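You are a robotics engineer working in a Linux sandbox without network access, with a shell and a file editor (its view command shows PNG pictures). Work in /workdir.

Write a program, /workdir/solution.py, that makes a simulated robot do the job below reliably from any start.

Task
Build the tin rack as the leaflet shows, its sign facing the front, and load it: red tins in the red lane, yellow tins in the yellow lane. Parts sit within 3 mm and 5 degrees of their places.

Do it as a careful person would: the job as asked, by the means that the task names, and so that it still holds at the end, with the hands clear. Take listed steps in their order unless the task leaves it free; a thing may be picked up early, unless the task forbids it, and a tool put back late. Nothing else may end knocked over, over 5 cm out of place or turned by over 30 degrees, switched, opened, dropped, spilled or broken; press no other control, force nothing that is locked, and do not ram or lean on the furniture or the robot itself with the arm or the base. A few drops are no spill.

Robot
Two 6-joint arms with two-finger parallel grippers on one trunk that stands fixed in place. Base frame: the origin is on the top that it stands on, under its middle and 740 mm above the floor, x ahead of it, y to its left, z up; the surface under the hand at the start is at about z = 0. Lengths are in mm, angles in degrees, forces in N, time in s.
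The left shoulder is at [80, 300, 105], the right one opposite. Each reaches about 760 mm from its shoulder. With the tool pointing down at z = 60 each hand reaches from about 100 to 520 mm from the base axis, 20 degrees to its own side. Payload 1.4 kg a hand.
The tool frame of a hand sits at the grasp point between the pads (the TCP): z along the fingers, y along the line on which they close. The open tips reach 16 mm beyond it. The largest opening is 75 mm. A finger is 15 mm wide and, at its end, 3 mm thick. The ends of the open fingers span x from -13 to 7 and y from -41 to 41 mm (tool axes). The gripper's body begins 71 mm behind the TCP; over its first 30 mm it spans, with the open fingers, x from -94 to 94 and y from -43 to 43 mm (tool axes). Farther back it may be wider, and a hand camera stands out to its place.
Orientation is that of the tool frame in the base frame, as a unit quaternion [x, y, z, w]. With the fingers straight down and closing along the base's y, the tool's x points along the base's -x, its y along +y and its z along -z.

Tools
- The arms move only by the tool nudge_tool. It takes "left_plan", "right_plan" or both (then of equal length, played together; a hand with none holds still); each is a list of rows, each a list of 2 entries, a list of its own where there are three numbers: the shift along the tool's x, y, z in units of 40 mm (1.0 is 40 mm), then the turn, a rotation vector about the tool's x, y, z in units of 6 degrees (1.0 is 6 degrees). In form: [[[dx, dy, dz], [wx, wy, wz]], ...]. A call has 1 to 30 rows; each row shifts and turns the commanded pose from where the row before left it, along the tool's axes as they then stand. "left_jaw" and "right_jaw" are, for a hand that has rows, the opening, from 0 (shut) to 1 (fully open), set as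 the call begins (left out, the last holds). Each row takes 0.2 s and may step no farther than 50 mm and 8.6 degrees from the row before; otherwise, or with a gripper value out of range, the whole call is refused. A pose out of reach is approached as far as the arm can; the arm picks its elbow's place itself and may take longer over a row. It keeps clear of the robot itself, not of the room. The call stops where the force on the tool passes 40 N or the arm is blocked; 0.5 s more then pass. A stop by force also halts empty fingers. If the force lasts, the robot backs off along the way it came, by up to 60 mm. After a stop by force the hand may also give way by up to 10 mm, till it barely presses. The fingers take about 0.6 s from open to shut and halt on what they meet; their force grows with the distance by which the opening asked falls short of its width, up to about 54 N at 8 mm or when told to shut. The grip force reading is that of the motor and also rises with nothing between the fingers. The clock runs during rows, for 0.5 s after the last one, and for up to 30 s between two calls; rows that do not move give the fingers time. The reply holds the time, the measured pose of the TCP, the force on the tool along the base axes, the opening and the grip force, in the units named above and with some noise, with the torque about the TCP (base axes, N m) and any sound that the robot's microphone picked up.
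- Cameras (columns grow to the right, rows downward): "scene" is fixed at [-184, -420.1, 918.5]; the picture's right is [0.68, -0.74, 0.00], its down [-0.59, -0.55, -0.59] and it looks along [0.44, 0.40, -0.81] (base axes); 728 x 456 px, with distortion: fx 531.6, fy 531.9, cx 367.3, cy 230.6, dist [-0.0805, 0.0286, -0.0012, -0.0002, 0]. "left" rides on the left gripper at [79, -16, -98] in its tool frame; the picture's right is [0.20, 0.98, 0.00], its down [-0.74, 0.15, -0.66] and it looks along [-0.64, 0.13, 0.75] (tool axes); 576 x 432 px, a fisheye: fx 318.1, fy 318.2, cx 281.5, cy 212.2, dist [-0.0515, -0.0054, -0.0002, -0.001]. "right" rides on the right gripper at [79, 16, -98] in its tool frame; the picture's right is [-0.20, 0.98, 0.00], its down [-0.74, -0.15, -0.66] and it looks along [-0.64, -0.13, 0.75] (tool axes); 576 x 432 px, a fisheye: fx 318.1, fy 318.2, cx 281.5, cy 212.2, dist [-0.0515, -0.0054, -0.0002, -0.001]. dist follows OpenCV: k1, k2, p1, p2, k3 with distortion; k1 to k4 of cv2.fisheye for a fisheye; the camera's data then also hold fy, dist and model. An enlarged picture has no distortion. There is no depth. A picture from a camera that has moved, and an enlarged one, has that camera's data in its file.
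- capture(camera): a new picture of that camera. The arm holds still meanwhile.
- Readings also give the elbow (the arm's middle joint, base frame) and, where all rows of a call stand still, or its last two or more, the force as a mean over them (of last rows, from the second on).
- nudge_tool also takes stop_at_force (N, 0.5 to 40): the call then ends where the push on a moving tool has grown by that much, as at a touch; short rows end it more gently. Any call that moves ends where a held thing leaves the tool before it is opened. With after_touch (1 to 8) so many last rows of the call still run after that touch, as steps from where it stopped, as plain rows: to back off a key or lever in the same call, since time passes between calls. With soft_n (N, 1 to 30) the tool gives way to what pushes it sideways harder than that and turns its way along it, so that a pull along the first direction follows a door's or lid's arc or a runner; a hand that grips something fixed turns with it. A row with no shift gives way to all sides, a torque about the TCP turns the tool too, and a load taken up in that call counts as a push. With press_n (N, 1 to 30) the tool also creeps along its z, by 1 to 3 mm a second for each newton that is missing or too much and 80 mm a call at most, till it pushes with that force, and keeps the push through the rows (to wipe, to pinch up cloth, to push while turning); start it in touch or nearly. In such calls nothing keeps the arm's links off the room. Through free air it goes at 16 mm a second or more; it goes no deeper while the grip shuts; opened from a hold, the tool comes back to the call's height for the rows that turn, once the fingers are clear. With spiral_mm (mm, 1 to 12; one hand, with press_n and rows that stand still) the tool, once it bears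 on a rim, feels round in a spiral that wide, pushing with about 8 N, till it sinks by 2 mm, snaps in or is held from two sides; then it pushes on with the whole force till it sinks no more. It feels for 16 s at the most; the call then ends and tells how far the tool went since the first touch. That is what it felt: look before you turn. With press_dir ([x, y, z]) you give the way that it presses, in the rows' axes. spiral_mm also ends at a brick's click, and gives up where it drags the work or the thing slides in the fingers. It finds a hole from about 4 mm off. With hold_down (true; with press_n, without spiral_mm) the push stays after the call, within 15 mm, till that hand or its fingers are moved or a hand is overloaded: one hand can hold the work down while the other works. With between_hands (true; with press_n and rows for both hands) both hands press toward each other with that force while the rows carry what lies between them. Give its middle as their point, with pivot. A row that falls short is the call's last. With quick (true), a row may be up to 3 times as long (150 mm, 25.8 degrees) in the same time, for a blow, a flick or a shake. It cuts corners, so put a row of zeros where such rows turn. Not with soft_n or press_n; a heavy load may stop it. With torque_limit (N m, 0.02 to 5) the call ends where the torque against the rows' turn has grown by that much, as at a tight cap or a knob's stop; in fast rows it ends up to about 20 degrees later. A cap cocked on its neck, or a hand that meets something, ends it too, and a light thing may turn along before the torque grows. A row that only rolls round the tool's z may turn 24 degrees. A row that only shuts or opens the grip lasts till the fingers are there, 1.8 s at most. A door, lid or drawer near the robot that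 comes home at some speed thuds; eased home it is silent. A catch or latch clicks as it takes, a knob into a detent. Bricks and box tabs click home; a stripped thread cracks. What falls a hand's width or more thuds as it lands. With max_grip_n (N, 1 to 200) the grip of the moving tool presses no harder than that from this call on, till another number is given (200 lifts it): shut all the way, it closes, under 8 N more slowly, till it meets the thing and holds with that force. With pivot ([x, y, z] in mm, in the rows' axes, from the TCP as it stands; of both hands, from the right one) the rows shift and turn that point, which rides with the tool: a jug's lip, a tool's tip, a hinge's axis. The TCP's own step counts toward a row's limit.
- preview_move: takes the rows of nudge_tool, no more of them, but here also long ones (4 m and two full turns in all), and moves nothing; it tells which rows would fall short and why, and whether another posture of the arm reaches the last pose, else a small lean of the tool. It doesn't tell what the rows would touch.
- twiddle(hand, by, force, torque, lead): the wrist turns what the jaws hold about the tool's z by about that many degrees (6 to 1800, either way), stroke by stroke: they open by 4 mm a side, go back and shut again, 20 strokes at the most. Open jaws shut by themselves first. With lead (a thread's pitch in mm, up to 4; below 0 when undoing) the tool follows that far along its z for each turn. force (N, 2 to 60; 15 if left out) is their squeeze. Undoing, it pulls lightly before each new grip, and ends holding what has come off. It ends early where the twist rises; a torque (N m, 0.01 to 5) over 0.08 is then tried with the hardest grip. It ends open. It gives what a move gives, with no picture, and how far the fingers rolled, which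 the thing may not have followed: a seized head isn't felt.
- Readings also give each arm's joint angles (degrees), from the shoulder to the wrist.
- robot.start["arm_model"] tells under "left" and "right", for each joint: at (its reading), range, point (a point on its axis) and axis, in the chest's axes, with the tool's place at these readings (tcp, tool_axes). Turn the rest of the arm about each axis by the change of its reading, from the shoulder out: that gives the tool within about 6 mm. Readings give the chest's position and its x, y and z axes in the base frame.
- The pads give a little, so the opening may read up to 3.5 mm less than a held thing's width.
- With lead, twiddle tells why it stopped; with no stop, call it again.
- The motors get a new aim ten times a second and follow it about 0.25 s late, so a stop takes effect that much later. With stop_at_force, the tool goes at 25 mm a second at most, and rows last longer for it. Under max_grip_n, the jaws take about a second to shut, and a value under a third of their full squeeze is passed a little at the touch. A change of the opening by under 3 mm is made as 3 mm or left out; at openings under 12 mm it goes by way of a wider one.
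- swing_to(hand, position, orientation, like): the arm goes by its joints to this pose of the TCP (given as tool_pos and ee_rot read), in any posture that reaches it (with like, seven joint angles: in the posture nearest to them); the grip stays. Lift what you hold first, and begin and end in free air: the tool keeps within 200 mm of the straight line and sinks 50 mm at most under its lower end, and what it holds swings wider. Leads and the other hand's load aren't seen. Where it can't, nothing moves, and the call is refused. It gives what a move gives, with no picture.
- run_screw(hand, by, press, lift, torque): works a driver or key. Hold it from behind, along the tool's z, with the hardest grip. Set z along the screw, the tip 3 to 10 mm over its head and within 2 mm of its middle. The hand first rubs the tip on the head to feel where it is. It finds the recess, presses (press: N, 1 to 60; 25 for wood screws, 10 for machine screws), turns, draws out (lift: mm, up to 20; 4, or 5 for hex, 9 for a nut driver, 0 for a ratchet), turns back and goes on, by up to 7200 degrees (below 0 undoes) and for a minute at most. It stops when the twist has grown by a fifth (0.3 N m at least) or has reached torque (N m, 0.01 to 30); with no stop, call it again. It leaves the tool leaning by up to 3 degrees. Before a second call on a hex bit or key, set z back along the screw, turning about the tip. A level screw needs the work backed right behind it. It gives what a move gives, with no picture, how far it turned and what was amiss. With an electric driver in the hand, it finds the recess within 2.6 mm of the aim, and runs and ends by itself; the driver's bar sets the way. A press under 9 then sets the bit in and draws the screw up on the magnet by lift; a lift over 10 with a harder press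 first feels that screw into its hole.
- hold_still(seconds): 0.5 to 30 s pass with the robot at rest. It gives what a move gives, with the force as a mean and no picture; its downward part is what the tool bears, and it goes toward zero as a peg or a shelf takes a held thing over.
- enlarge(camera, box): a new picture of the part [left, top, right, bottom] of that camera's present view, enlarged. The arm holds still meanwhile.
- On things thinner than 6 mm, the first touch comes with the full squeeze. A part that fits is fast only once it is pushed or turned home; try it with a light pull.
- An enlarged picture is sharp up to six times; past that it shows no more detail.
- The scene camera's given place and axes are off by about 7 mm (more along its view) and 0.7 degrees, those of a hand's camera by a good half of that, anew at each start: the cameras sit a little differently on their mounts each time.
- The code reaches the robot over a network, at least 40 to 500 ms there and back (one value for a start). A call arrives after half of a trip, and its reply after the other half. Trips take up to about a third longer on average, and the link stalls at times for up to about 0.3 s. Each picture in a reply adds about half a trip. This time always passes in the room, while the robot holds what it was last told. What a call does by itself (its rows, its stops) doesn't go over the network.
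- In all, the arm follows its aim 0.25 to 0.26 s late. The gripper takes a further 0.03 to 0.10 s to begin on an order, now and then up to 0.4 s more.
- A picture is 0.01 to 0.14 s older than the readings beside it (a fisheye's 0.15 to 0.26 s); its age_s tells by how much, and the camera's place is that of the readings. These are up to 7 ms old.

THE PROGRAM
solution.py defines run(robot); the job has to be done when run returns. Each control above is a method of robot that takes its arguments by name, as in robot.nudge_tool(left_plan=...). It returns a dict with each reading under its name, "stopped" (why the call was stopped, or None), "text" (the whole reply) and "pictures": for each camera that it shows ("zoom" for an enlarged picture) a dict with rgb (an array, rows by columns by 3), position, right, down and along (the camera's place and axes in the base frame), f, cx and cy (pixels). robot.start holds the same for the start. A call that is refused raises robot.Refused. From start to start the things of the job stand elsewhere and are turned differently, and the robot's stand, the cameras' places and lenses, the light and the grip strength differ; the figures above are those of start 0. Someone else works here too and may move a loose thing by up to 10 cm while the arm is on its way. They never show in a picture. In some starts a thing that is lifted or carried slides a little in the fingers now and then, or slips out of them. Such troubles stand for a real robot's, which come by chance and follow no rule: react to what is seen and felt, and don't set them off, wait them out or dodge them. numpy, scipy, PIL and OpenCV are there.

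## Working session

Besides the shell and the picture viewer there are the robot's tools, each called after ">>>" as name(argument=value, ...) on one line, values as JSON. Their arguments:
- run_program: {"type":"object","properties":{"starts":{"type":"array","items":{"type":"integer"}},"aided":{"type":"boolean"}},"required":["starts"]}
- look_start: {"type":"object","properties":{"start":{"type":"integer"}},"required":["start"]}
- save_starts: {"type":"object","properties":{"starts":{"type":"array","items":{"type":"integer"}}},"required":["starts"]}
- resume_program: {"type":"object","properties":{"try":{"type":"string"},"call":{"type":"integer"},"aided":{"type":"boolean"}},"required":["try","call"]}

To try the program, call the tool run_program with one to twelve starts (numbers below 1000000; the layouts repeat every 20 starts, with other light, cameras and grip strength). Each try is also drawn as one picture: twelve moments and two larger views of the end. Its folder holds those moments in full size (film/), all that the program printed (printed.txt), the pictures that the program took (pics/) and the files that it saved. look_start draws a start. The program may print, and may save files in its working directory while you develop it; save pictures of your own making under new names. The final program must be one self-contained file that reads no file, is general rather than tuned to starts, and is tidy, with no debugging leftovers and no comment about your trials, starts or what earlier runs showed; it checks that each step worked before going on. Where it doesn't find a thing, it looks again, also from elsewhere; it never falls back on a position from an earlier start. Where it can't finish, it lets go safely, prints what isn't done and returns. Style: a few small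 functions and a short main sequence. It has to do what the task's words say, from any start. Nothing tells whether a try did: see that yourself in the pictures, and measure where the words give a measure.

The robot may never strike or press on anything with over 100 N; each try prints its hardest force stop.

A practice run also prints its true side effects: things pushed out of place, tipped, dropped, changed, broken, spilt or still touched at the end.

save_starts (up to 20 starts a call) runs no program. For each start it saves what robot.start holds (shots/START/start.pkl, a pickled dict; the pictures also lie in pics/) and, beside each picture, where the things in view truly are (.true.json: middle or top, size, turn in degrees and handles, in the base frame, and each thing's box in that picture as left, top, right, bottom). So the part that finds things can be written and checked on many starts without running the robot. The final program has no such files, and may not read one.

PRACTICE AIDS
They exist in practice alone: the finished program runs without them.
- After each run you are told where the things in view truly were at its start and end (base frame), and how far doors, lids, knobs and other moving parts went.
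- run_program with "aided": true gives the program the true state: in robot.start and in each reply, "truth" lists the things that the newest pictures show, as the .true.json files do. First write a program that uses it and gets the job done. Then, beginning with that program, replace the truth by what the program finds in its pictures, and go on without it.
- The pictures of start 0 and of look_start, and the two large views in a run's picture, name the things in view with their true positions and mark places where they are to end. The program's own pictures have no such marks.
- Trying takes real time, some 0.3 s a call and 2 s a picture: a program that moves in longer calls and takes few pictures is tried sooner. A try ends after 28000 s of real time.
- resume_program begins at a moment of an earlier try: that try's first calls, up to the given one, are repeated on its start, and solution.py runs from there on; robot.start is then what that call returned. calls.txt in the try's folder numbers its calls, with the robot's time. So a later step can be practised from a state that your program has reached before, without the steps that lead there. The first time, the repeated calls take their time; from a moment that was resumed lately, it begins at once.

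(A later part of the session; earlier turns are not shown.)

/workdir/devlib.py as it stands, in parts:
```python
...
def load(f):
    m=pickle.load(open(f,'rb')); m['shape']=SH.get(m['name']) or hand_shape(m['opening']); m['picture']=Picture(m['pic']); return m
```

```bash
cd /workdir; cat src/c_vision.py src/d_world.py
```

```text
# ---------------------------------------------------------------- pictures and edges

def sample(image, uv):
    uv = uv.astype(np.float32)
    return cv2.remap(image, uv[..., 0], uv[..., 1], cv2.INTER_LINEAR, borderMode=cv2.BORDER_REPLICATE)


COLOURS = {"blue": [(-1, 1, 0.06), (0, 1, -0.14)], "green": [(-1, 0, 0.12), (0, -1, 0.16)],
           "red": [(1, 0.7, 0.36)], "yellow": [(-1.5, -1, 0.42), (1, 0, 0.0)],
           "brown": [(1, 0.45, 0.12), (0, -1, 0.26), (-1, -0.7, -0.3)], "wood": [(0, -1, 0.24), (1, 0, 0.02), (0, 1, -1.2)],
           "cream": [(1, 0, -0.08), (-1, 0, -0.35), (0, 1, -0.5), (0, -1, 0.0)]}


def likeness(rgb, colour):
    """From 0 to 1, how well pixels lie within a colour's bounds on log red over green and log blue over green."""
    r, g, b = np.moveaxis(np.log(rgb + 2), -1, 0)
    inside = np.min([u * (r - g) + v * (b - g) - bound for u, v, bound in COLOURS[colour]], 0)
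    return np.clip(inside / 0.08 + 0.5, 0, 1)


class Picture:
    """A picture of a hand camera, whole (fisheye) or enlarged (no distortion)."""

    def __init__(self, data):
        self.image = cv2.GaussianBlur(data["rgb"].astype(np.float32), (0, 0), 0.7)
        self.f, self.centre = np.array([data["f"], data.get("fy", data["f"])]), np.array([data["cx"], data["cy"]])
        self.dist = data["dist"] if data.get("model") == "fisheye" else None
        self.pose = shift(*data["position"])
        self.pose[:3, :3] = Rot.from_matrix(np.c_[data["right"], data["down"], data["along"]]).as_matrix()

    def project(self, points):
        r = np.hypot(points[..., 0], points[..., 1]) + 1e-9
        a = np.minimum(np.arctan2(r, points[..., 2]), 1.4)
        radius = np.tan(a) if self.dist is None else a * np.polyval(np.r_[self.dist[::-1], 1], a * a)
        return points[..., :2] * (radius / r)[..., None] * self.f + self.centre

    def shows(self, points):
        uv = self.project(points)
        inside = (uv > 4).all(-1) & (uv < np.array(self.image.shape[1::-1]) - 5).all(-1)
        return inside & (points[..., 2] > 0.54 * np.linalg.norm(points, axis=-1))


def hidden(points, solids):
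    """Which points, in the camera's frame, lie behind one of the solids: (pose, planes, margin) each."""
    covered = np.zeros(len(points), bool)
    for T, planes, margin in solids:
        normals = planes[:, :3] @ T[:3, :3].T
        at_lens = planes[:, 3] - normals @ T[:3, 3] - margin
        slope = points @ normals.T + 1e-12
        reach = -at_lens / slope
        covered |= np.where(slope < 0, reach, 0).max(1) < np.minimum(np.where(slope > 0, reach, 1).min(1), 1)
    return covered


def facing_edges(picture, shape, M):
    """The edge samples that would show if nothing were in the way, with the shape at M in the camera's frame."""
    edges = shape.edges
    to_lens = inv(M)[:3, 3] - edges[:, :3]
    scale = picture.f[0] / (to_lens ** 2).sum(1)
    a, b = (to_lens * edges[:, 6:9]).sum(1) * scale, (to_lens * edges[:, 9:]).sum(1) * scale
    edges = edges[(a * b <= 0) | (np.minimum(a, b) > 3)]
    own = [] if shape.name == "hand" else [(M, planes, -0.4) for planes in shape.solids]
    return edges[~hidden(apply(M, edges[:, :3]), own)]


def seen_edges(picture, shape, M, solids):
    edges = facing_edges(picture, shape, M)
    edges = edges[picture.shows(apply(M, edges[:, :3]))]
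    return edges[~hidden(apply(M, edges[:, :3]), solids)]


def edge_motion(picture, M, edges):
    """Each edge sample's pixel, the way along and across it, and how a small move of the shape shifts it across."""
    points = apply(M, edges[:, :3])
    uv = picture.project(points)
    G = np.stack([picture.project(points + 0.1 * M[:3, i]) - uv for i in range(3)], -1) * 10
    along = np.einsum("nij,nj->ni", G, edges[:, 3:6])
    along /= np.linalg.norm(along, axis=1, keepdims=True) + 1e-9
    across = along[:, ::-1] * [-1, 1]
    g = np.einsum("ni,nij->nj", across, G)
    return uv, along, across, np.c_[g, np.radians(np.cross(edges[:, :3], g))]


def edge_profiles(picture, shape, M, edges, reach, step):
    """Contrast across each edge sample, counting only where the shape's colour is on the inner side."""
    uv, along, across, J = edge_motion(picture, M, edges)
    offsets = np.arange(-reach - step, reach + 1.1 * step, step)
    line = uv[:, None] + offsets[:, None] * across[:, None]
    colours = sum(sample(picture.image, line + a * along[:, None]) for a in (-1.5, 0, 1.5)) / 3
    contrast = np.linalg.norm(colours[:, 2:] - colours[:, :-2], axis=2) / (2 * step)
    if shape.painted:
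        to_lens, faces = inv(M)[:3, 3] - edges[:, :3], (edges[:, 6:9], edges[:, 9:])
        outline = (to_lens * faces[0]).sum(1) * (to_lens * faces[1]).sum(1) < 0
        outward = (J[:, :3] * sum(n / np.linalg.norm(n, axis=1, keepdims=True) for n in faces)).sum(1) * outline
        before, after = (likeness(sample(picture.image, line[:, 1:-1] + d * across[:, None]), shape.colour) for d in (-2, 2))
        contrast *= 0.1 + 0.9 * np.maximum(before * (outward >= 0)[:, None], after * (outward <= 0)[:, None])
    return offsets[1:-1], contrast, J


def search_pose(picture, shape, guess, cov, solids, rng):
    """The pose with the most contrast along the shape's edges, among ever closer random draws."""
    M, root, W = guess, np.linalg.cholesky(cov), inv(cov)
    for _ in range(6):
        edges = seen_edges(picture, shape, M, solids)
        edges = edges[::len(edges) // 250 + 1]
        if len(edges) < 8:
            break
        _, contrast, J = edge_profiles(picture, shape, M, edges, 60, 1.0)
        spread = np.sqrt(((J @ root) ** 2).sum(1).mean())
        if spread < 0.5:
            break
        blur = np.clip(spread / 4, 0.7, 4)
        gain = cv2.GaussianBlur(contrast / (contrast + 8), (1, 2 * int(3 * blur) + 1)[::-1], blur)
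        gain -= cv2.blur(gain, (2 * int(4 * blur) + 5, 1))
        draws = np.vstack([np.zeros(6), rng.standard_normal((3000, 6)) @ root.T])
        score = gain[np.arange(len(J)), np.clip(np.rint(draws @ J.T).astype(int) + 60, 0, 120)].mean(1)
        total = draws + vector_of(inv(guess) @ M)
        M = M @ pose_of(draws[np.argmax(score - 0.002 / blur * ((total @ W) * total).sum(1))])
        root = root @ np.linalg.cholesky(inv(np.eye(6) + root.T @ J.T @ J @ root / len(J) / (0.3 * spread) ** 2))
    return M


Fit = namedtuple("Fit", "pose information gradient share support count cover")


def refine_pose(picture, shape, M, guess, cov, solids):
    """Robust least squares from the shape's edges to the nearest edges of the picture."""
    W = inv(cov)
    for reach in (4, 3, 2, 2):
        edges = seen_edges(picture, shape, M, solids)
        if len(edges) < 8:
            return Fit(guess, np.zeros((6, 6)), np.zeros(6), 0.0, 0.0, 0, 0.0)
        offsets, contrast, J = edge_profiles(picture, shape, M, edges, reach + 1, 0.5)
        inner = contrast[:, 1:-1]
        peaks = inner * (inner >= contrast[:, :-2]) * (inner >= contrast[:, 2:])
        k = (peaks * np.exp(-0.5 * (offsets[1:-1] / reach) ** 2)).argmax(1) + 1
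        a, b, c = (contrast[np.arange(len(k)), k + i] for i in (-1, 0, 1))
        found = offsets[k] + np.clip(0.25 * (a - c) / np.minimum(a - 2 * b + c, -1e-6), -0.5, 0.5)
        strength = b / (b + 8) * (peaks.max(1) > 2.5)
        step, start = np.zeros(6), vector_of(inv(guess) @ M)
        for _ in range(6):
            w = strength / (1 + ((found - J @ step) / (0.25 * reach + 0.1)) ** 2) ** 2 / EDGE_NOISE ** 2
            H = J.T @ (J * w[:, None])
            step = np.linalg.solve(H + W, J.T @ (w * found) - W @ start)
        M = M @ pose_of(step)
    error = found - J @ step
    hits = (abs(error) < max(1, 0.3 * np.median(np.linalg.norm(J[:, :3], axis=1)))) & (strength > 0)
    floor = 1.5 * np.mean(J[:, :3] ** 2) * np.eye(6)
    support = eigh(J[hits].T @ J[hits] + floor, J.T @ J + floor, eigvals_only=True)[0]
    return Fit(M, H, J.T @ (w * error), hits.mean(), support, len(edges), len(edges) / len(facing_edges(picture, shape, M)))


def merit(fit):
    return (2 * fit.share + fit.support) / 3 * fit.cover ** 0.3


def fit_shape(picture, shape, guess, cov, solids):
    """The best of several fits; with a wide doubt they set out from poses drawn at random."""
    rng, fits = np.random.default_rng(0), [refine_pose(picture, shape, guess, guess, cov, solids)]
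    wide = np.trace(cov[3:, 3:]) > 100
    while len(fits) < 2 or len(fits) < (24 if wide else 5) and max(min(fit.share, fit.support + 0.3) for fit in fits) < 0.86:
        start = guess @ pose_of(rng.multivariate_normal(np.zeros(6), cov)) if wide and len(fits) > 1 else guess
        found = search_pose(picture, shape, start, cov * (0.3 if wide else 1), solids, rng)
        fits.append(refine_pose(picture, shape, found, guess, cov, solids))
    return max(fits, key=merit)


def sightings(picture, camera, solids, colour, patches, level):
    """Places and headings, best first, where rectangles (y, length, width) at a height stand out in a colour."""
    xs, ys = np.arange(60, 740, 4), np.arange(-640, 700, 4)
    points = apply(inv(camera), corners(xs, ys, [level]))
    likely = likeness(sample(picture.image, picture.project(points).reshape(len(xs), -1, 2)), colour)
    clear = (picture.shows(points) & ~hidden(points, solids)).reshape(likely.shape)
    view, near = np.where(clear, likely, 0.25).astype(np.float32), corners(*[np.arange(-180, 181, 4)] * 2, [0])
    scores = []
    for yaw in range(0, 180, 5):
        x, y, _ = apply(turn(Z, -yaw), near).T.reshape(3, 91, 91)
        outside = np.min([np.maximum(abs(x) - length / 2, abs(y - at) - width / 2) for at, length, width in patches], 0)
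        inner, ring = outside <= 0, (outside > 5) & (outside < 18)
        scores.append(cv2.filter2D(view, -1, inner / inner.sum() - ring / ring.sum()))
    best, yaws, found = np.max(scores, 0), 5 * np.argmax(scores, 0), []
    while best.max() > 0.25 and len(found) < 6:
        i, j = np.unravel_index(best.argmax(), best.shape)
        found.append(shift(xs[i], ys[j]) @ turn(Z, yaws[i, j]))
        x, y, _ = abs(apply(inv(found[-1]), corners(xs, ys, [0])).T.reshape(3, *best.shape))
        best[(x < 0.7 * patches[0][1]) & (y < max(0.7 * patches[0][2], 20))] = 0
    return found


EDGE_NOISE = 0.8


# ---------------------------------------------------------------- what is known of arms and parts

class World:
    """One Kalman filter over the arms' errors and the poses of the parts."""

    def __init__(self, robot):
        self.robot, self.x, self.P, self.parts = robot, np.zeros(0), np.zeros((0, 0)), []
        self.left, self.right = Arm(self, "left"), Arm(self, "right")
        self.arms, self.surroundings = (self.left, self.right), standing_things()

    def unknowns(self, sigmas):
        index = len(self.x) + np.arange(len(sigmas))
        self.x, self.P = np.r_[self.x, np.zeros(len(sigmas))], block_diag(self.P, np.diag(np.square(sigmas)))
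        return index

    def forget(self, index, keep, sigmas):
        """Keep only a share of what is known of some unknowns, and add new doubt."""
        keep = np.broadcast_to(keep, len(index))
        self.x[index] *= keep
        self.P[index] *= keep[:, None]
        self.P[:, index] *= keep
        self.P[index, index] += np.square(sigmas)

    def linearise(self, relation, index, x):
        M = relation(x)
        J = np.zeros((6, len(x)))
        for i in index:
            J[:, i] = vector_of(inv(M) @ relation(x + 0.01 * (np.arange(len(x)) == i))) * 100
        return M, J

    def relation(self, eye, thing):
        return (lambda x: inv(eye.camera(x)) @ thing.pose(x)), np.unique(np.r_[eye.chain(), eye.mount_error, thing.chain()])

    def expect(self, eye, thing):
        """The pose of a thing in a hand camera's frame, and its covariance."""
        M, J = self.linearise(*self.relation(eye, thing), self.x)
        return M, J @ self.P @ J.T + 1e-4 * np.eye(6)

    def learn(self, eye, thing, fit):
        damp = inv(np.eye(6) + fit.information @ FIT_FLOOR)
        H, g, x = damp @ fit.information, damp @ fit.gradient, self.x
        for _ in range(3):
            M, J = self.linearise(*self.relation(eye, thing), x)
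            K = self.P @ J.T @ inv(np.eye(6) + H @ J @ self.P @ J.T)
            x = self.x + K @ (g - H @ (vector_of(inv(fit.pose) @ M) - J @ (x - self.x)))
        P = self.P - K @ H @ J @ self.P
        self.x, self.P = x, (P + P.T) / 2

    def blockers(self, eye, thing):
        """The solids that may hide a thing from a camera, in that camera's frame."""
        to_camera = inv(eye.camera())
        others = [other for other in self.parts + list(self.arms) if other is not thing and other.known]
        margins = [1.5 if other in self.arms else 0.0 if other.shape is BASE else 0.8 for other in others]
        poses = [to_camera @ other.pose() for other in others]
        return [(T, planes, m) for other, T, m in zip(others, poses, margins) for planes in other.shape.solids]

    def measure(self, eye, picture, thing):
        return fit_shape(picture, thing.shape, *self.expect(eye, thing), self.blockers(eye, thing))

    def see(self, eye, picture, thing, least=0.6, doubts=()):
        """Fit a thing in a picture and learn from it. If it isn't where expected, allow each of the doubts in turn."""
        before = self.P.copy()
        for sigmas in (None,) + tuple(doubts):
            if sigmas is not None:
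                thing.doubt(sigmas)
            guess, cov = self.expect(eye, thing)
            fit = self.measure(eye, picture, thing)
            off = vector_of(inv(guess) @ fit.pose)
            if fit.share >= least and fit.count >= 20 and off @ inv(cov + FIT_FLOOR * 9) @ off < 30:
                self.learn(eye, thing, fit)
                return True
            least = max(least, 0.72)
        self.P = before
        return False


FIT_FLOOR = np.diag([0.1, 0.1, 0.1, 0.04, 0.04, 0.04]) ** 2


class Part:
    """A thing of the job. Its pose is kept relative to what carries it: the table, the base or a hand."""

    def __init__(self, world, shape):
        self.world, self.shape, self.known, self.parent, self.anchor = world, shape, False, None, np.eye(4)
        self.error = world.unknowns(np.ones(6))
        world.parts.append(self)

    def chain(self):
        return np.r_[self.error, self.parent.chain()] if self.parent else self.error

    def pose(self, x=None):
        x = self.world.x if x is None else x
        return (self.parent.pose(x) if self.parent else np.eye(4)) @ self.anchor @ pose_of(x[self.error])

    def put(self, T, sigmas, parent=None):
        """Start afresh from the pose T in the robot's frame."""
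        self.known, self.parent, self.anchor = True, parent, inv(parent.pose()) @ T if parent else T
        self.world.forget(self.error, 0, sigmas)

    def doubt(self, sigmas):
        self.world.forget(self.error, 1, sigmas)
```

```bash
cd /workdir; cat src/e_arm.py src/f_plan.py src/g_look.py
```

```text
class Mishap(Exception):
    """A step did not go as planned."""


class Arm:
    """An arm with its gripper and camera. Poses are true ones: the joints' errors are allowed for."""
    known = True

    def __init__(self, world, side):
        self.world, self.side, self.q = world, side, None
        self.offset = world.unknowns([1.5, 1.5, 1.5, 1.5, 1.5, 3.5])
        self.play = world.unknowns(PLAY)
        self.mount_error = world.unknowns([2.5, 2.5, 4.5, 0.3, 0.3, 0.3])
        self.note(world.robot.start)
        self.sent, self.lens = self.q, Picture(world.robot.start["pictures"][side])
        self.mount = inv(tool_at(side, self.q)) @ self.lens.pose

    @property
    def other(self):
        return next(arm for arm in self.world.arms if arm is not self)

    def note(self, reply):
        T = shift(*reply[self.side + "_tool_pos"])
        T[:3, :3] = Rot.from_quat(reply[self.side + "_ee_rot"]).as_matrix()
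        self.moved_to(T)
        self.opening = reply[self.side + "_finger_gap"]
        self.shape = hand_shape(round(self.opening * 2) / 2)

    def moved_to(self, reading):
        q = joints_for(self.side, reading)[0]
        if self.q is not None:
            travel = np.maximum(abs(q - self.q) - 0.1, 0)
            keep = np.exp(-travel / 15)
            self.world.forget(self.play, keep, np.hypot(PLAY * np.sqrt(1 - keep ** 2), 0.5 * np.minimum(travel, PLAY)))
        self.q = q

    def chain(self):
        return np.r_[self.offset, self.play]

    def errors(self, x=None):
        x = self.world.x if x is None else x
        return x[self.offset] + x[self.play]

    def pose(self, x=None):
        return tool_at(self.side, self.q + self.errors(x))

    def camera(self, x=None):
        x = self.world.x if x is None else x
        return self.pose(x) @ self.mount @ pose_of(x[self.mount_error])

    def joints(self, T):
        """The readings at which the tool truly has the pose T."""
        return joints_for(self.side, T)[0] - self.errors()

    def follow(self, path, opening=None, **options):
        """Run through a list of joint readings, one row each, from those last sent."""
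        poses = [tool_at(self.side, q) for q in [self.sent] + list(path)]
        steps = [vector_of(inv(a) @ b) for a, b in zip(poses, poses[1:])]
        rows = [[(v[:3] / 40).tolist(), (v[3:] / 6).tolist()] for v in steps]
        if opening is not None:
            options[self.side + "_jaw"] = opening / 75
        for i in range(0, len(rows), 30):
            reply = self.world.robot.nudge_tool(**{self.side + "_plan": rows[i:i + 30]}, **options)
            for arm in self.world.arms:
                arm.note(reply)
            if reply["stopped"]:
                self.sent = self.q
                raise Mishap(reply["stopped"])
        self.sent = path[-1]

    def swing(self, route, step=30.0, **options):
        """Move by the joints through a list of joint readings."""
        path = [self.sent]
        for q in route:
            path += stations(self.side, path[-1], q, step)
        self.follow(path[1:] + path[-1:], **options)

    def line(self, T, step=15.0, **options):
        """Move the tool straight to the pose T."""
        here = tool_at(self.side, self.sent + self.errors())
        n = int(np.linalg.norm(T[:3, 3] - here[:3, 3]) / step) + 1
        self.swing([self.joints(blend(here, T, (i + 1) / n)) for i in range(n)], **options)

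    def settle(self, T, within=1.0):
        """Trim the tool to the pose T, in free air. A fading shake frees the joints from their friction."""
        for gain in (1.0, 0.8, 0.6, 0.5):
            goal, off = self.joints(T), vector_of(inv(T) @ self.pose())
            if np.linalg.norm(off[:3]) < within and np.linalg.norm(off[3:]) < 0.4 * within:
                break
            self.sent = self.sent + gain * (self.q - self.sent)
            shake = [goal + SHAKE * share for share in (1, 1, -0.8, -0.8, 0.55, 0.55, -0.3, -0.3, 0)]
            self.follow(stations(self.side, self.sent, goal, 20) + shake)

    def jaw(self, opening):
        self.follow([self.sent] * 3, opening)

    def snap(self, points=None):
        """A picture; given points, one enlarged round them."""
        robot = self.world.robot
        if points is None:
            picture = Picture(robot.capture(camera=self.side)["pictures"][self.side])
        else:
            size = np.array(self.lens.image.shape[1::-1])
            uv = np.clip(self.lens.project(apply(inv(self.camera()), points)), 0, size)
            half = np.clip(np.ptp(uv, axis=0).max() / 2 + 10, 45, 170)
            middle = np.clip((uv.min(0) + uv.max(0)) / 2, half, size - half)
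            picture = Picture(robot.enlarge(camera=self.side, box=np.r_[middle - half, middle + half].tolist())["pictures"]["zoom"])
        self.moved_to(picture.pose @ inv(self.mount))
        return picture


PLAY = np.array([0.2, 0.25, 0.25, 0.2, 0.15, 0.2])
SHAKE = np.array([0.7, -0.8, 0.8, 0.7, 0.7, 0.7])


def stations(side, a, b, step):
    """Joint readings from a (left out) to b, no more than step mm and step / 4 degrees apart at the tool."""
    n = 1
    while True:
        path = [a + (b - a) * i / n for i in range(n + 1)]
        poses = [tool_at(side, q) for q in path]
        moves = np.array([vector_of(inv(p) @ q) for p, q in zip(poses, poses[1:])])
        worst = max(np.linalg.norm(moves[:, :3], axis=1).max(), 4 * np.linalg.norm(moves[:, 3:], axis=1).max())
        if worst <= step:
            return path[1:]
        n = int(n * worst / step) + 1


# ---------------------------------------------------------------- keeping clear

class Obstacles:
    """All that an arm has to keep clear of, as convex solids in the robot's frame."""

    def __init__(self, arm, ignore=()):
        world = arm.world
        solids = list(world.surroundings) + arm_solids(arm.other)
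        for part in world.parts:
            if part.known and part.parent is not arm and part not in ignore:
                to_part = inv(part.pose())
                solids += [planes @ to_part for planes in part.shape.solids]
        self.arm, self.planes = arm, np.vstack(solids)
        self.starts = np.cumsum([0] + [len(planes) for planes in solids[:-1]])
        carried = [apply(inv(arm.pose()) @ part.pose(), part.shape.rim) for part in world.parts if part.parent is arm]
        self.points = np.vstack([arm.shape.rim] + carried)

    def gap(self, T, points=None):
        """The least distance to an obstacle with the tool at T; below 0 inside one."""
        points = apply(T, self.points if points is None else points)
        return np.maximum.reduceat(points @ self.planes[:, :3].T + self.planes[:, 3], self.starts, axis=1).min()

    def gap_at(self, q):
        return self.gap(tool_at(self.arm.side, q + self.arm.errors()))


def arm_solids(arm):
    cube = corners(*[(-1, 1)] * 3)
    joints = [T[:3, 3] for T in links(arm.side, arm.q)]
    bones = [hull(np.vstack([a + 45 * cube, b + 45 * cube])) for a, b in zip(joints[1:4], joints[2:5])]
    return bones + [hull(apply(arm.pose(), arm.shape.rim))]


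def standing_things(base_at=None):
    """The table, the camera mast, the arms' feet and the leaflet. Till the parts are found, a slab covers them all."""
    x, y, wide = (310, 60, 330) if base_at is None else (max(base_at[0], 310), base_at[1], 260)
    solids = [corners((-300, 900), (-900, 900), (-99, 0)), corners((-200, 35), (-60, 60), (0, 900)),
              corners((20, 105), (245, 355), (0, 150)), corners((20, 105), (-355, -245), (0, 150)),
              np.vstack([corners((x + 130, 750), (y - wide, y + wide), [0]), corners((x + 290, 750), (y - wide, y + wide), [280])])]
    if base_at is None:
        solids.append(corners((100, 700), (-600, 800), (0, 95)))
    return [hull(points) for points in solids]


def travel(arm, goal, margin=25.0, **options):
    """Go by the joints to the readings goal, raising the hand on the way as far as is needed."""
    obstacles, rng = Obstacles(arm), np.random.default_rng(1)
    ends = [(tool_at(arm.side, q)[:3, 3], obstacles.gap_at(q) - 1) for q in (arm.q, goal)]

    def shortfall(route):
        worst = 0.0
        for a, b in zip([arm.q] + route, route):
            for q in stations(arm.side, a, b, 20):
                at = tool_at(arm.side, q)[:3, 3]
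                wanted = min([margin] + [gap + 0.15 * np.linalg.norm(at - end) for end, gap in ends])
                worst = max(worst, wanted - obstacles.gap_at(q))
        return worst

    best = (shortfall([goal]), [goal])
    for size in np.linspace(3, 40, 60):
        if best[0] <= 0:
            break
        lift = size * (np.array([0, -0.7, 0, 0, 0, 0]) + rng.normal(0, [0.1, 0.3, 0.5, 0.5, 0.2, 0]))
        shares = [(0.5,), (0.0, 1.0), (0.2, 0.8)][rng.integers(3)]
        route = [np.clip(arm.q + (goal - arm.q) * s + lift, LIMITS[:, 0] + 3, LIMITS[:, 1] - 3) for s in shares] + [goal]
        best = min(best, (shortfall(route), route), key=lambda option: option[0])
    arm.swing(best[1], **options)


def vantage(arm, point, distance, bearing=None, steep=0.0, seed=0, margin=30.0):
    """Joint readings from which the camera has the point in the free upper half of its picture."""
    rng, obstacles, options = np.random.default_rng(seed), Obstacles(arm), []
    for _ in range(2500):
        azimuth = rng.uniform(-180, 180) if bearing is None else bearing + rng.uniform(-20, 20)
        slant, reach = rng.uniform(5, 65), distance * rng.uniform(0.6, 1.2)
        sight = shift(*point) @ turn(Z, azimuth) @ turn(Y, 180 - slant) @ turn(Z, rng.uniform(0, 180))
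        T = sight @ shift(z=-reach) @ turn(X, -VIEW_ABOVE_AXIS) @ inv(arm.mount)
        q = arm.joints(T)
        if room_of(q) > 4:
            cost = abs(slant - steep) / 30 + 3 * abs(reach / distance - 1) + np.linalg.norm(q - arm.q) / 200 + abs(q[4]) / 100
            options.append((cost, T, q))
    options.sort(key=lambda option: option[0])
    return next((q for _, T, q in options if obstacles.gap(T) > margin), None)


VIEW_ABOVE_AXIS = 19.0


# ---------------------------------------------------------------- finding things

FROM_ABOVE = {BASE: ([(0, 200, 244)], TOP), KIT: ([(-69, 196, 12), (-23, 196, 12)], 38), RAMP: ([(0, 152, 36)], 24),
              TINS["red"]: ([(0, 64, 52)], 42), TINS["yellow"]: ([(0, 64, 52)], 42)}
ON_TABLE, LYING = (8, 8, 0.2, 0.05, 0.05, 4), (7, 7, 5, 3, 3, 5)


def look_at(arm, point, distance=370.0, bearing=None, steep=15.0):
    for margin in (40, 25):
        q = vantage(arm, point, distance, bearing, steep, margin=margin)
        if q is not None:
            return travel(arm, q, opening=75)
    raise Mishap("no view of that place")


def own_bearing(arm, point):
    return np.degrees(np.arctan2(*(point - SHOULDER[arm.side])[1::-1]))


def locate(arm, picture, part, guesses, sigmas):
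    """Take the best fit from some guesses for the part's pose, if it is a good one."""
    world, best = arm.world, None
    for guess in guesses:
        part.put(guess, sigmas)
        fit = world.measure(arm, picture, part)
        best = max(best or (fit, guess), (fit, guess), key=lambda option: merit(option[0]))
    part.known = best[0].share > 0.68 and best[0].cover > 0.6
    if part.known:
        part.put(best[1], np.multiply(sigmas, (5, 5, 1, 1, 1, 3)))
        world.learn(arm, part, best[0])
    return part.known


def spot(arm, picture, parts):
    """Find in one picture as many as show of some like parts that aren't known yet."""
    world, shape = arm.world, parts[0].shape
    level = {RAMP: 4}.get(shape, 36 if shape in TINS.values() else 0)
    for T in sightings(picture, arm.camera(), world.blockers(arm, None), shape.colour, *FROM_ABOVE[shape]):
        missing = [part for part in parts if not part.known]
        taken = [part for part in world.parts if part.known and part.shape is shape]
        if missing and all(np.linalg.norm((part.pose() - T)[:2, 3]) > 30 for part in taken):
            middle = shift(y=-np.mean([patch[0] for patch in FROM_ABOVE[shape][0]]), z=level)
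            guesses = [T @ inv(middle) @ shift(z=level) @ turn(Z, yaw) @ middle for yaw in (0, 180)]
            locate(arm, picture, missing[0], guesses, LYING if level else ON_TABLE)


def search(arm, groups, places):
    """Look at the places, then again from other sides, till all parts of the groups are found."""
    for swing, place in product((0, 50, -50), places):
        if all(part.known for parts in groups for part in parts):
            return
        point = np.array([*place, 20.0])
        look_at(arm, point, 400, own_bearing(arm, point) + swing)
        picture = arm.snap()
        for parts in groups:
            if not all(part.known for part in parts):
                spot(arm, picture, parts)
    missing = {part.shape.name for parts in groups for part in parts if not part.known}
    if missing:
        raise Mishap("not found: " + ", ".join(sorted(missing)))


def study(arm, part, swings, distance=340.0):
    """Look at a part from several sides, which also tells the arm's errors."""
    for swing in swings:
        point = part.pose()[:3, 3]
        look_at(arm, point, distance, own_bearing(arm, point) + swing, 28)
        arm.world.see(arm, arm.snap(), part)


def survey(world):
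    """Find the base and all the parts."""
    left, right = world.arms
    for arm in world.arms:
        world.see(arm, arm.lens, arm)
        arm.line(arm.pose() @ shift(60, 0, -35), 30)
    base, kit = Part(world, BASE), Part(world, KIT)
    world.base = base
    search(left, [[base]], [(320, 60)])
    study(left, base, (40, -40))
    search(left, [[kit]], [apply(shift(y=290), base.pose()[:3, 3])[:2]])
    study(left, kit, (45,), 380)
    kit.shape, plates = BARE_BOARD, [Part(world, shape) for shape, _ in PLATES]
    for plate, (_, y) in zip(plates, PLATES):
        plate.put(kit.pose() @ shift(0, y, BOARD), (0.7, 0.3, 0.1, 0.3, 0.05, 0.2), kit)
    study(right, base, (0, -40, 40))
    ramps, reds, yellows = ([Part(world, shape) for _ in range(n)] for shape, n in ((RAMP, 2), (TINS["red"], 3), (TINS["yellow"], 3)))
    search(right, [reds, yellows, ramps], [(330, -200), (300, -380), (500, -330), (220, -150)])
    basket = apply(kit.pose(), corners((-200, 200), (165, 450), (0, 100)))
    world.surroundings = standing_things(base.pose()[:3, 3]) + [hull(basket)]
    return ramps, plates[3:], plates[1:3], plates[0], reds, yellows
```

```bash
cd /workdir; cat src/h_grip.py src/i_job.py devrun.py build.py lg.sh devlib.py refit.py; ls runs; ls src
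```

```text
# ---------------------------------------------------------------- taking and placing

Handling = namedtuple("Handling", "offsets tips entry twins")
UPRIGHT, TURNED = [np.eye(4)], [np.eye(4), turn(Z, 180)]
ROLLED = [turn(Z, yaw) @ turn(X, roll) for yaw in (0, 180) for roll in range(-30, 31, 10)]
HANDLING = {WALL: Handling((5, -10, 20), (25,), 8, UPRIGHT), RAMP: Handling((10, 25), (6,), 5, UPRIGHT),
            BAR: Handling((-36, -26, -16, 16, 26, 36), (15,), 28, TURNED),
            SIGN: Handling((-36, -26, -16, 16, 26, 36), (15,), 8, UPRIGHT),
            **{tin: Handling((0, -6, 6, -12, 12), (-17,), 50, ROLLED) for tin in TINS.values()}}
SLID, MOVED = ((5, 0, 10, 0, 4, 0), (10, 0, 15, 0, 20, 0)), ((6, 6, 3, 3, 3, 5),)
Grip = namedtuple("Grip", "twin tool seat")


def ease_of(arm, obstacles, T, points, rise):
    """From 0 (just possible) to 1, how well the tool can be at T, come in along its fingers and lift."""
    room = min(room_of(arm.joints(U)) for U in (T, T @ shift(z=-60), shift(z=rise) @ T))
    if room < 2:
        return room - 2
    return min((room - 2) / 10, (min(obstacles.gap(T @ shift(z=-back), points) for back in (0, 20)) - 0.5) / 4, 1)


def choose_grip(arm, part, seats):
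    """The grip that suits both where the part is and one of its seats: (pose, cost) each."""
    how, obstacles, options = HANDLING[part.shape], Obstacles(arm), []
    at_seat = Obstacles(arm, [part])
    wide, narrow = (hand_shape(part.shape.thickness + more).rim for more in (18, 5))
    for x, tips, tilt, side in product(how.offsets, how.tips, range(-50, 51, 5), (0, 180)):
        height = tips + 16 * np.cos(np.radians(tilt)) + (0 if tips < 0 else 7 * abs(np.sin(np.radians(tilt))))
        tool = shift(x, 0, height) @ turn(Z, side) @ DOWN @ turn(Y, tilt)
        ease, i = max((ease_of(arm, obstacles, part.pose() @ twin @ tool, wide, 50) - abs(twin[1, 2]) / 2, i)
                      for i, twin in enumerate(how.twins))
        if ease > -0.3:
            there, j = max((ease_of(arm, at_seat, seat @ tool, narrow, how.entry + 30) - cost, j) for j, (seat, cost) in enumerate(seats))
            merit = min(ease, there) + 0.2 * (ease + there) - abs(tilt) / 100 - abs(x - how.offsets[0] * (part.shape.thickness > 6)) / 100
            options.append((merit, min(ease, there), Grip(how.twins[i], tool, j)))
    best = max(options, key=lambda option: option[0], default=(0, -1, None))
    log("grip", part.shape.name, best[:2], best[2] and (vector_of(best[2].tool)[:3], best[2].tool[:3, 2], best[2].twin[1, :3], best[2].seat))
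    return best[2] if best[1] > -0.1 else None


def holds(arm, part):
    return abs(arm.opening + 1 - part.shape.thickness) < 2.2 and arm.opening > 0.8


def pick(arm, part, grip):
    """Take the part, looking on the way in that it is still there, and lift it clear."""
    world = arm.world
    part.anchor, part.known = part.anchor @ pose_of(world.x[part.error]) @ grip.twin @ inv(pose_of(world.x[part.error])), True
    goal = lambda back: part.pose() @ grip.tool @ shift(z=-back)
    travel(arm, arm.joints(goal(60)), opening=min(part.shape.thickness + 22, 73))
    for back in (22, 0):
        if not world.see(arm, arm.snap(), part, doubts=MOVED):
            part.known = False
            raise Mishap(f"the {part.shape.name} is not where it was")
        arm.line(goal(back))
        arm.settle(goal(back), 2.0)
    arm.jaw(0)
    if not holds(arm, part):
        raise Mishap(f"the fingers missed the {part.shape.name}")
    off = vector_of(inv(goal(0)) @ arm.pose()) * (1, 0, 1, 0, 1, 0)
    part.put(arm.pose() @ inv(grip.tool @ pose_of(off)), (2, 1, 2, 0.7, 1.5, 0.7), arm)
    arm.line(shift(z=50) @ arm.pose(), 10)


def watch(arm):
    """Bring the free hand's camera to where it overlooks the rack."""
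    point = apply(arm.world.base.pose(), (0, 0, 45))
    if np.linalg.norm(apply(inv(arm.camera()), point) - getattr(arm, "watching", 0)) > 20:
        look_at(arm, point, 390, own_bearing(arm, point), 48)
        arm.watching = apply(inv(arm.camera()), point)


def check_held(arm, part):
    """Measure the held part and the rack together, with both hands' cameras."""
    world, base = arm.world, arm.world.base
    if not holds(arm, part):
        raise Mishap(f"the {part.shape.name} slipped out")
    part.doubt((1, 0, 1, 0, 0.7, 0))
    picture = arm.other.snap(np.vstack([apply(thing.pose(), thing.shape.rim) for thing in (base, part)]))
    if not world.see(arm.other, picture, base, doubts=((3, 3, 0, 0, 0, 2),)):
        raise Mishap("the base is not where it was")
    seen = world.see(arm.other, picture, part, doubts=SLID)
    picture = arm.snap()
    world.see(arm, picture, base, 0.75)
    if not world.see(arm, picture, part, doubts=() if seen else SLID) and not seen:
        raise Mishap(f"the {part.shape.name} in the hand can't be made out")


def misfit(part, seat):
    """How far any point of the part is from where it belongs: across, and upward."""
    off = apply(inv(seat) @ part.pose(), part.shape.rim) - part.shape.rim
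    off = off @ seat[:3, :3].T
    return np.linalg.norm(off[:, :2], axis=1).max(), off[:, 2].max()


def feel_in(arm, part, seat, entry):
    """Lower the part, one end first, swaying a little so that it drops in where it fits."""
    tool, end, path = inv(part.pose()) @ arm.pose(), shift(x=part.shape.rim[:, 0].max() - 20), []
    for k in range(1, 30):
        height = np.interp(k, (0, 14, 26), (entry + 4, entry - 4, -2.5))
        sway, dip = np.interp(k, (0, 3, 22, 27), (0, 1, 1, 0)), np.interp(k, (0, 12, 22), (1.5, 1.5, 0))
        wobble = sway * np.array([1.5 * np.sin(0.7 * k), 2.5 * np.sin(1.05 * k), 0, 0, 0, 0.6 * np.sin(0.5 * k)])
        path.append(arm.joints(shift(z=height) @ seat @ end @ pose_of(wobble) @ turn(Y, dip) @ inv(end) @ tool))
    arm.swing(path)


def place(arm, part, seat):
    """Carry the held part to its seat, given in the base's frame, work it in and let go."""
    world, entry = arm.world, HANDLING[part.shape].entry
    over = lambda height: shift(z=height) @ world.base.pose() @ seat @ inv(part.pose()) @ arm.pose()
    travel(arm, arm.joints(over(entry + 35)), 35)
    check_held(arm, part)
    for attempt in range(5):
        arm.line(over(entry + 7))
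        arm.settle(over(entry + 7))
        check_held(arm, part)
        arm.settle(over(entry + 6), 0.8)
        log("entry", vector_of(inv(world.base.pose() @ seat) @ part.pose()))
        feel_in(arm, part, world.base.pose() @ seat, entry)
        log("felt", vector_of(inv(world.base.pose() @ seat) @ part.pose()))
        world.base.doubt((0.5, 0.5, 0, 0, 0, 0.2))
        check_held(arm, part)
        across, up = misfit(part, world.base.pose() @ seat)
        log("seen", vector_of(inv(world.base.pose() @ seat) @ part.pose()), across, up)
        if up < min(0.6 * entry, 8):
            break
    else:
        raise Mishap(f"the {part.shape.name} doesn't go in")
    arm.jaw(part.shape.thickness + (7 if part.shape.thickness > 50 else 10))
    part.put(world.base.pose() @ seat, (1, 1, 1, 1, 1, 0.5), world.base)
    arm.line(arm.pose() @ shift(z=-55))


# ---------------------------------------------------------------- the job

ALONG = turn(Z, 90)
SLOPE = (RAMP_HIGH - RAMP_LOW) / 152


def tin_seat(x, y):
    return shift(x, y, 16 + (RAMP_LOW + RAMP_HIGH) / 2 + SLOPE * (y - RAMP_Y) + TIN_R * np.hypot(1, SLOPE))


def queue_y(k):
    return WALL_Y - NOTCH + 3 + TIN_R + k * 2 * TIN_R / np.hypot(1, SLOPE)


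def fit_part(arm, part, seats, home=None):
    world = arm.world
    grip = choose_grip(arm, part, [(world.base.pose() @ seat, cost) for seat, cost in seats])
    if grip is None:
        log("NO GRIP"); return
    pick(arm, part, grip)
    watch(arm.other)
    place(arm, part, seats[grip.seat][0])
    if home is not None:
        part.put(world.base.pose() @ home, (1.5, 2, 1, 0.1, 1, 1), world.base)
    home = part.pose()
    picture = arm.other.snap(np.vstack([apply(thing.pose(), thing.shape.rim) for thing in (world.base, part)]))
    world.see(arm.other, picture, world.base)
    log("final", world.see(arm.other, picture, part, doubts=MOVED), vector_of(inv(home) @ part.pose()))


def run(robot):
    robot = Spy(robot)
    world = World(robot)
    left, right = world.arms
    ramps, walls, bars, sign, reds, yellows = survey(world)
    for p in world.parts: log(p.shape.name, vector_of(p.pose()))
    for ramp, x in zip(ramps, (-40, 40)):
        fit_part(right, ramp, [(shift(x, RAMP_Y, 16) @ ALONG, 0)])
    watch(right)
    for wall, x in zip(walls, (-80, 0, 80)):
        fit_part(left, wall, [(shift(x, WALL_Y, 13) @ ALONG, 0)])
    for bar, (y, z) in zip(bars[::-1], ((WALL_Y + NOTCH, 13 + HIGH - 28), (WALL_Y - NOTCH, 13 + LOW - 28))):
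        fit_part(left, bar, [(shift(0, y, z), 0)])
    fit_part(left, sign, [(shift(0, SIGN_Y, 13), 0)])
    watch(left)
    for tins, x in ((reds, -40), (yellows, 40)):
        for k, tin in enumerate(tins):
            seats = [(tin_seat(x, queue_y(k) + spare) @ turn(X, roll), spare / 150 + abs(roll) / 150)
                     for spare in (10, 14, 22, 32) for roll in range(-30, 31, 10) if queue_y(k) + spare < 68]
            fit_part(right, tin, seats, tin_seat(x, queue_y(k)))
# ---- development helpers (never in the final file)
import pickle, time
np.set_printoptions(precision=2,suppress=True,linewidth=170)
LOG=open('log.txt','w')
def log(*a): print(*a,file=LOG,flush=True)
def truth_pose(t):
    n=t['name']; c=np.array(t['centre'],float); yaw=t['yaw']; z0=t['foot_top_z'][0]
    if n=='tin rack base': return BASE, shift(c[0],c[1],z0)@turn(Z,yaw)
    if n=='lane wall': return WALL, shift(c[0],c[1],z0)@turn(Z,yaw+90)
    if n=='cross bar': return BAR, shift(c[0],c[1],z0)@turn(Z,yaw)
    if n=='rack sign': return SIGN, shift(c[0],c[1],z0)@turn(Z,yaw)
    if n=='lane ramp': return RAMP, shift(c[0],c[1],c[2]-16)@turn(Z,yaw+90)
    if n=='tomato paste tin': return TINS['red'], shift(*c)@turn(Z,yaw)
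    if n=='chilli paste tin': return TINS['yellow'], shift(*c)@turn(Z,yaw)
    return None,None
_n=[0,None,None,0]
_measure=World.measure
_init=Picture.__init__
def _pinit(self,data):
    _init(self,data); self.data=data
Picture.__init__=_pinit
def _m(self,eye,picture,thing):
    guess,cov=self.expect(eye,thing); bl=self.blockers(eye,thing)
    t0=time.process_time()
    f=_measure(self,eye,picture,thing)
    if _n[1] is not picture:
        _n[0]+=1; _n[1]=picture; _n[3]=0
        im=cv2.resize(picture.data['rgb'][...,::-1],None,fx=1.5,fy=1.5,interpolation=cv2.INTER_CUBIC)
        _n[2]=(255*(im/255.)**0.7).astype(np.uint8)
    e=seen_edges(picture,thing.shape,f.pose,bl)
    for u,v in picture.project(apply(f.pose,e[:,:3])):
        cv2.circle(_n[2],(int((u+0.5)*24-8),int((v+0.5)*24-8)),9,(0,255,0) if f.share>=0.6 else (0,0,255),-1,cv2.LINE_AA,4)
    cv2.imwrite(f'o{_n[0]:03d}.jpg',_n[2],[1,88])
    pickle.dump(dict(pic=picture.data,name=thing.shape.name,guess=guess,cov=cov,blockers=bl,pose=f.pose,opening=eye.opening),open(f'm{_n[0]:03d}_{_n[3]}.pkl','wb')); _n[3]+=1
    log(f'  o{_n[0]:03d} {eye.side[0]} {thing.shape.name:10s} {f.share:.2f}/{f.support:.2f}/{f.count} d',vector_of(inv(guess)@f.pose),'s',np.sqrt(np.diag(cov)),f'{time.process_time()-t0:.1f}s')
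    return f
World.measure=_m
class Spy:
    def __init__(s,robot): s.r=robot; s.n=0; s.start=robot.start; s.Refused=robot.Refused
    def __getattr__(s,name):
        f=getattr(s.r,name)
        def call(**k):
            r=f(**k); s.n+=1
            if 'truth' in r: s.truth=r['truth']
            if name not in('capture','enlarge'):
                side='left' if 'left_plan' in k else 'right'
                o={a:(np.round(b,1).tolist() if not isinstance(b,str) else b) for a,b in k.items() if 'plan' not in a}
                extra=' '.join(l for l in r['text'].split('\n') if l.split(':')[0] not in r or l.startswith('stopped'))
                log(f"#{s.n} {r['time']:.0f}s {side[0]} {len(k.get(side+'_plan',[]))} {o or ''} p",np.array(r[side+'_tool_pos']).round(1),'f',np.array(r.get(side+'_mean force',r[side+'_wrist_force'])).round(),'q',np.array(r[side+'_joint angles'])[[0,1,3,4,5,6]].round().astype(int),'g',r[side+'_finger_gap'],r['stopped'] or '',extra[:300])
            return r
        return call
import sys,glob
parts=sorted(f for f in glob.glob('/workdir/src/[a-x]_*.py'))
s=''.join(open(f).read() for f in parts)
open('/workdir/core.py','w').write(s)
for extra in sys.argv[1:]: s+='\n'+open(extra).read()
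open('/workdir/solution.py','w').write(s)
#!/bin/bash
# lg.sh RUNPREFIX FROM TO : compact log
D=$(ls -d /workdir/runs/$1* | tail -1)
sed -n "${2:-1},${3:-\$}p" $D/log.txt | grep -v "^#.* g [0-9.]* *$" | sed 's/ s \[.*//; s/  */ /g; s/np.float64//g; s/array//g' | cut -c1-${4:-200}
import pickle, sys, time
sys.path.insert(0,'/workdir')
from core import *
import core
np.set_printoptions(precision=2,suppress=True,linewidth=170)
class Fake:
    def __init__(s,start): s.start=start
def truth_pose(t):
    """shape, pose (may be ambiguous for ramps)"""
    n=t['name']; c=np.array(t['centre'],float); yaw=t['yaw']; z0=t['foot_top_z'][0]
    if n=='tin rack base': return BASE, shift(c[0],c[1],z0)@turn(Z,yaw)
    if n=='lane wall': return WALL, shift(c[0],c[1],z0)@turn(Z,yaw+90)
    if n=='cross bar': return BAR, shift(c[0],c[1],z0)@turn(Z,yaw)
    if n=='rack sign': return SIGN, shift(c[0],c[1],z0)@turn(Z,yaw)
    if n=='lane ramp': return RAMP, shift(c[0],c[1],c[2]-16)@turn(Z,yaw+90)
    if n=='tomato paste tin': return TINS['red'], shift(*c)@turn(Z,yaw)
    if n=='chilli paste tin': return TINS['yellow'], shift(*c)@turn(Z,yaw)
    return None,None
def draw(img,picture,shape,M,solids,s=1,colour=(0,255,0)):
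    e=seen_edges(picture,shape,M,solids)
    for u,v in picture.project(apply(M,e[:,:3])):
        cv2.circle(img,(int((u+0.5)*s*16-8),int((v+0.5)*s*16-8)),10,colour,-1,cv2.LINE_AA,4)
def canvas(data,s=2,gamma=0.7):
    im=cv2.resize(data['rgb'][...,::-1],None,fx=s,fy=s,interpolation=cv2.INTER_CUBIC)
    return (255*(im/255.)**gamma).astype(np.uint8)
import glob,os
SH={s.name:s for s in (BASE,WALL,BAR,SIGN,RAMP,KIT,*TINS.values())}
def load(f):
    m=pickle.load(open(f,'rb')); m['shape']=SH.get(m['name']) or hand_shape(m['opening']); m['picture']=Picture(m['pic']); return m
from devlib import *
D=glob.glob('/workdir/runs/'+sys.argv[1]+'*')[0]
for f in sorted(glob.glob(D+'/m*.pkl')):
    m=load(f)
    if len(sys.argv)>2 and m['name'] not in sys.argv[2].split(','): continue
    if len(sys.argv)>3 and not int(sys.argv[3])<=int(os.path.basename(f)[1:4])<=int(sys.argv[4]): continue
    r=fit_shape(m['picture'],m['shape'],m['guess'],m['cov'],m['blockers'])
    print(os.path.basename(f)[1:-4],m['name'][:4],'%.2f/%.2f/%d'%(r.share,r.support,r.count),end=' | ')
002_start0
003_start0
004_start15
005_start0
006_start0
006_start5
007_start0
007_start13
008_start0
009_start11
009_start14
009_start15
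009_start17
009_start3
009_start8
010_start0
011_start0
012_start0
013_start0
014_start0
015_start0
a_geom.py
b_shapes.py
c_vision.py
d_world.py
e_arm.py
f_plan.py
g_look.py
h_grip.py
i_job.py
```

View /workdir/start0/pics/000_scene.png

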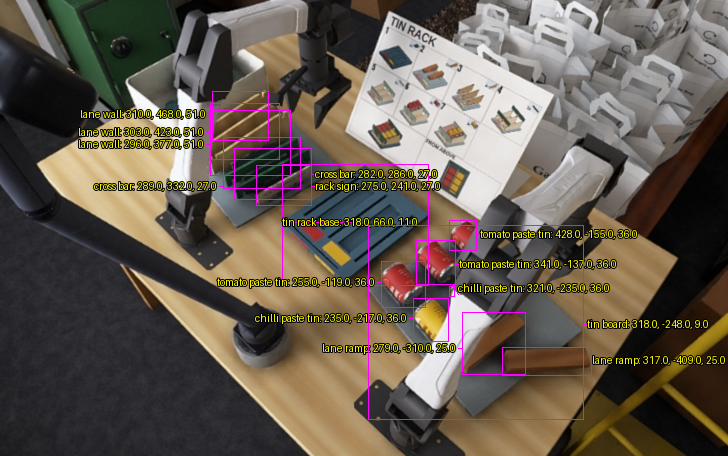

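```bash
cd /workdir; ls runs/015_start0 | head -80; ls v | tail -20; cat > /tmp/lay.py <<'E'
import json,glob
for s in range(20):
    t=json.load(open(f'/workdir/shots/{s}/pics/000_scene.true.json')) if glob.glob(f'/workdir/shots/{s}/pics/000_scene.true.json') else json.load(open(glob.glob(f'/workdir/shots/{s}/**/*scene*.true.json',recursive=True)[0]))
    if isinstance(t,dict): t=t.get('things',t)
    o=[]
    for x in t:
        if x['name'] in('tin rack base','lane ramp','rack sign'): o.append((x['name'][-4:],[int(v) for v in x['centre']],int(x['yaw'])))
    print(s,o)
E
python3 /tmp/lay.py
```

```text
calls.txt
film
film.png
log.txt
m001_0.pkl
m002_0.pkl
m003_0.pkl
m003_1.pkl
m004_0.pkl
m005_0.pkl
m006_0.pkl
m006_1.pkl
m007_0.pkl
m008_0.pkl
m009_0.pkl
m010_0.pkl
m011_0.pkl
m011_1.pkl
m011_10.pkl
m011_11.pkl
m011_12.pkl
m011_13.pkl
m011_14.pkl
m011_15.pkl
m011_16.pkl
m011_17.pkl
m011_2.pkl
m011_3.pkl
m011_4.pkl
m011_5.pkl
m011_6.pkl
m011_7.pkl
m011_8.pkl
m011_9.pkl
m012_0.pkl
m012_1.pkl
m013_0.pkl
m014_0.pkl
m015_0.pkl
m015_1.pkl
m015_2.pkl
m015_3.pkl
m016_0.pkl
m016_1.pkl
m017_0.pkl
m017_1.pkl
m017_2.pkl
m017_3.pkl
m018_0.pkl
m018_1.pkl
m019_0.pkl
m019_1.pkl
m019_2.pkl
m019_3.pkl
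m020_0.pkl
m020_1.pkl
m021_0.pkl
m021_1.pkl
m021_2.pkl
m021_3.pkl
m022_0.pkl
m022_1.pkl
m023_0.pkl
m023_1.pkl
m023_2.pkl
m023_3.pkl
m024_0.pkl
m024_1.pkl
m025_0.pkl
m025_1.pkl
m025_2.pkl
m025_3.pkl
m026_0.pkl
m026_1.pkl
m027_0.pkl
m027_1.pkl
m027_2.pkl
m027_3.pkl
m028_0.pkl
m028_1.pkl
all.txt
b.png
f17_0.png
f17_1.png
f17_2.png
f17_3.png
f17_4.png
f17_5.png
f17_6.png
f3_0.png
f3_1.png
f3_2.png
f3_3.png
f3_4.png
f3_5.png
f3_6.png
m0.png
m1.png
m2.png
m3.png
0 [('base', [318, 66, 11], -94), ('ramp', [279, -310, 25], 80), ('ramp', [317, -409, 25], 47), ('sign', [275, 241, 27], -9)]
1 [('base', [353, 121, 11], -81), ('ramp', [341, -285, 25], -89), ('ramp', [331, -379, 24], 126), ('sign', [308, 294, 27], -6)]
2 [('base', [304, 98, 11], -103), ('ramp', [342, -280, 25], -92), ('ramp', [356, -366, 25], -92), ('sign', [348, 293, 27], 0)]
3 [('base', [318, 132, 11], -85), ('ramp', [556, -334, 16], 80), ('ramp', [287, -364, 23], -10), ('sign', [343, 287, 27], 2)]
4 [('base', [323, 27, 11], -91), ('ramp', [310, -344, 25], -96), ('ramp', [263, -445, 23], 128), ('sign', [297, 190, 27], 4)]
5 [('base', [307, 81, 11], -84), ('ramp', [291, -429, 16], 90), ('ramp', [484, -329, 25], 115), ('sign', [345, 245, 27], 0)]
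6 [('base', [270, 90, 11], -97), ('ramp', [280, -305, 25], -88), ('ramp', [384, -416, 22], -41), ('sign', [295, 245, 27], 0)]
7 [('base', [339, 28, 11], 104), ('ramp', [381, -493, 16], 59), ('ramp', [348, -356, 25], 97), ('sign', [303, 203, 27], -1)]
8 [('base', [284, 118, 11], -84), ('ramp', [551, -302, 16], 11), ('ramp', [267, -355, 22], 47), ('sign', [299, 293, 27], 2)]
9 [('base', [338, 67, 11], -95), ('ramp', [356, -312, 25], 88), ('ramp', [538, -351, 21], 84), ('sign', [337, 253, 27], -1)]
10 [('base', [323, 0, 11], -83), ('ramp', [314, -375, 25], -95), ('ramp', [346, -490, 22], 172), ('sign', [346, 190, 27], 1)]
11 [('base', [366, 44, 11], 91), ('ramp', [157, -111, 16], -13), ('ramp', [324, -382, 25], -83), ('sign', [296, 201, 27], -1)]
12 [('base', [295, 117, 11], -94), ('ramp', [540, -306, 16], 107), ('ramp', [270, -385, 16], 70), ('sign', [300, 299, 27], 6)]
13 [('base', [269, 31, 11], -87), ('ramp', [298, -335, 25], -91), ('ramp', [234, -488, 16], -108), ('sign', [282, 193, 27], -4)]
14 [('base', [359, -20, 11], -87), ('ramp', [605, -347, 16], 63), ('ramp', [292, -474, 25], 84), ('sign', [305, 152, 27], -7)]
15 [('base', [295, 28, 11], 5), ('ramp', [345, -338, 25], -90), ('ramp', [469, -447, 23], -30), ('sign', [345, 195, 27], 0)]
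16 [('base', [319, 102, 11], -86), ('ramp', [339, -251, 25], -89), ('ramp', [270, -366, 22], -136), ('sign', [345, 291, 27], 9)]
17 [('base', [350, 41, 11], -96), ('ramp', [250, -404, 25], -156), ('ramp', [354, -453, 23], 165), ('sign', [317, 199, 27], 3)]
18 [('base', [349, 35, 11], -82), ('ramp', [334, -355, 25], -90), ('ramp', [460, -455, 23], 66), ('sign', [345, 195, 27], 0)]
19 [('base', [330, 139, 11], -89), ('ramp', [322, -233, 25], -97), ('ramp', [386, -351, 23], 40), ('sign', [288, 295, 27], -5)]
```

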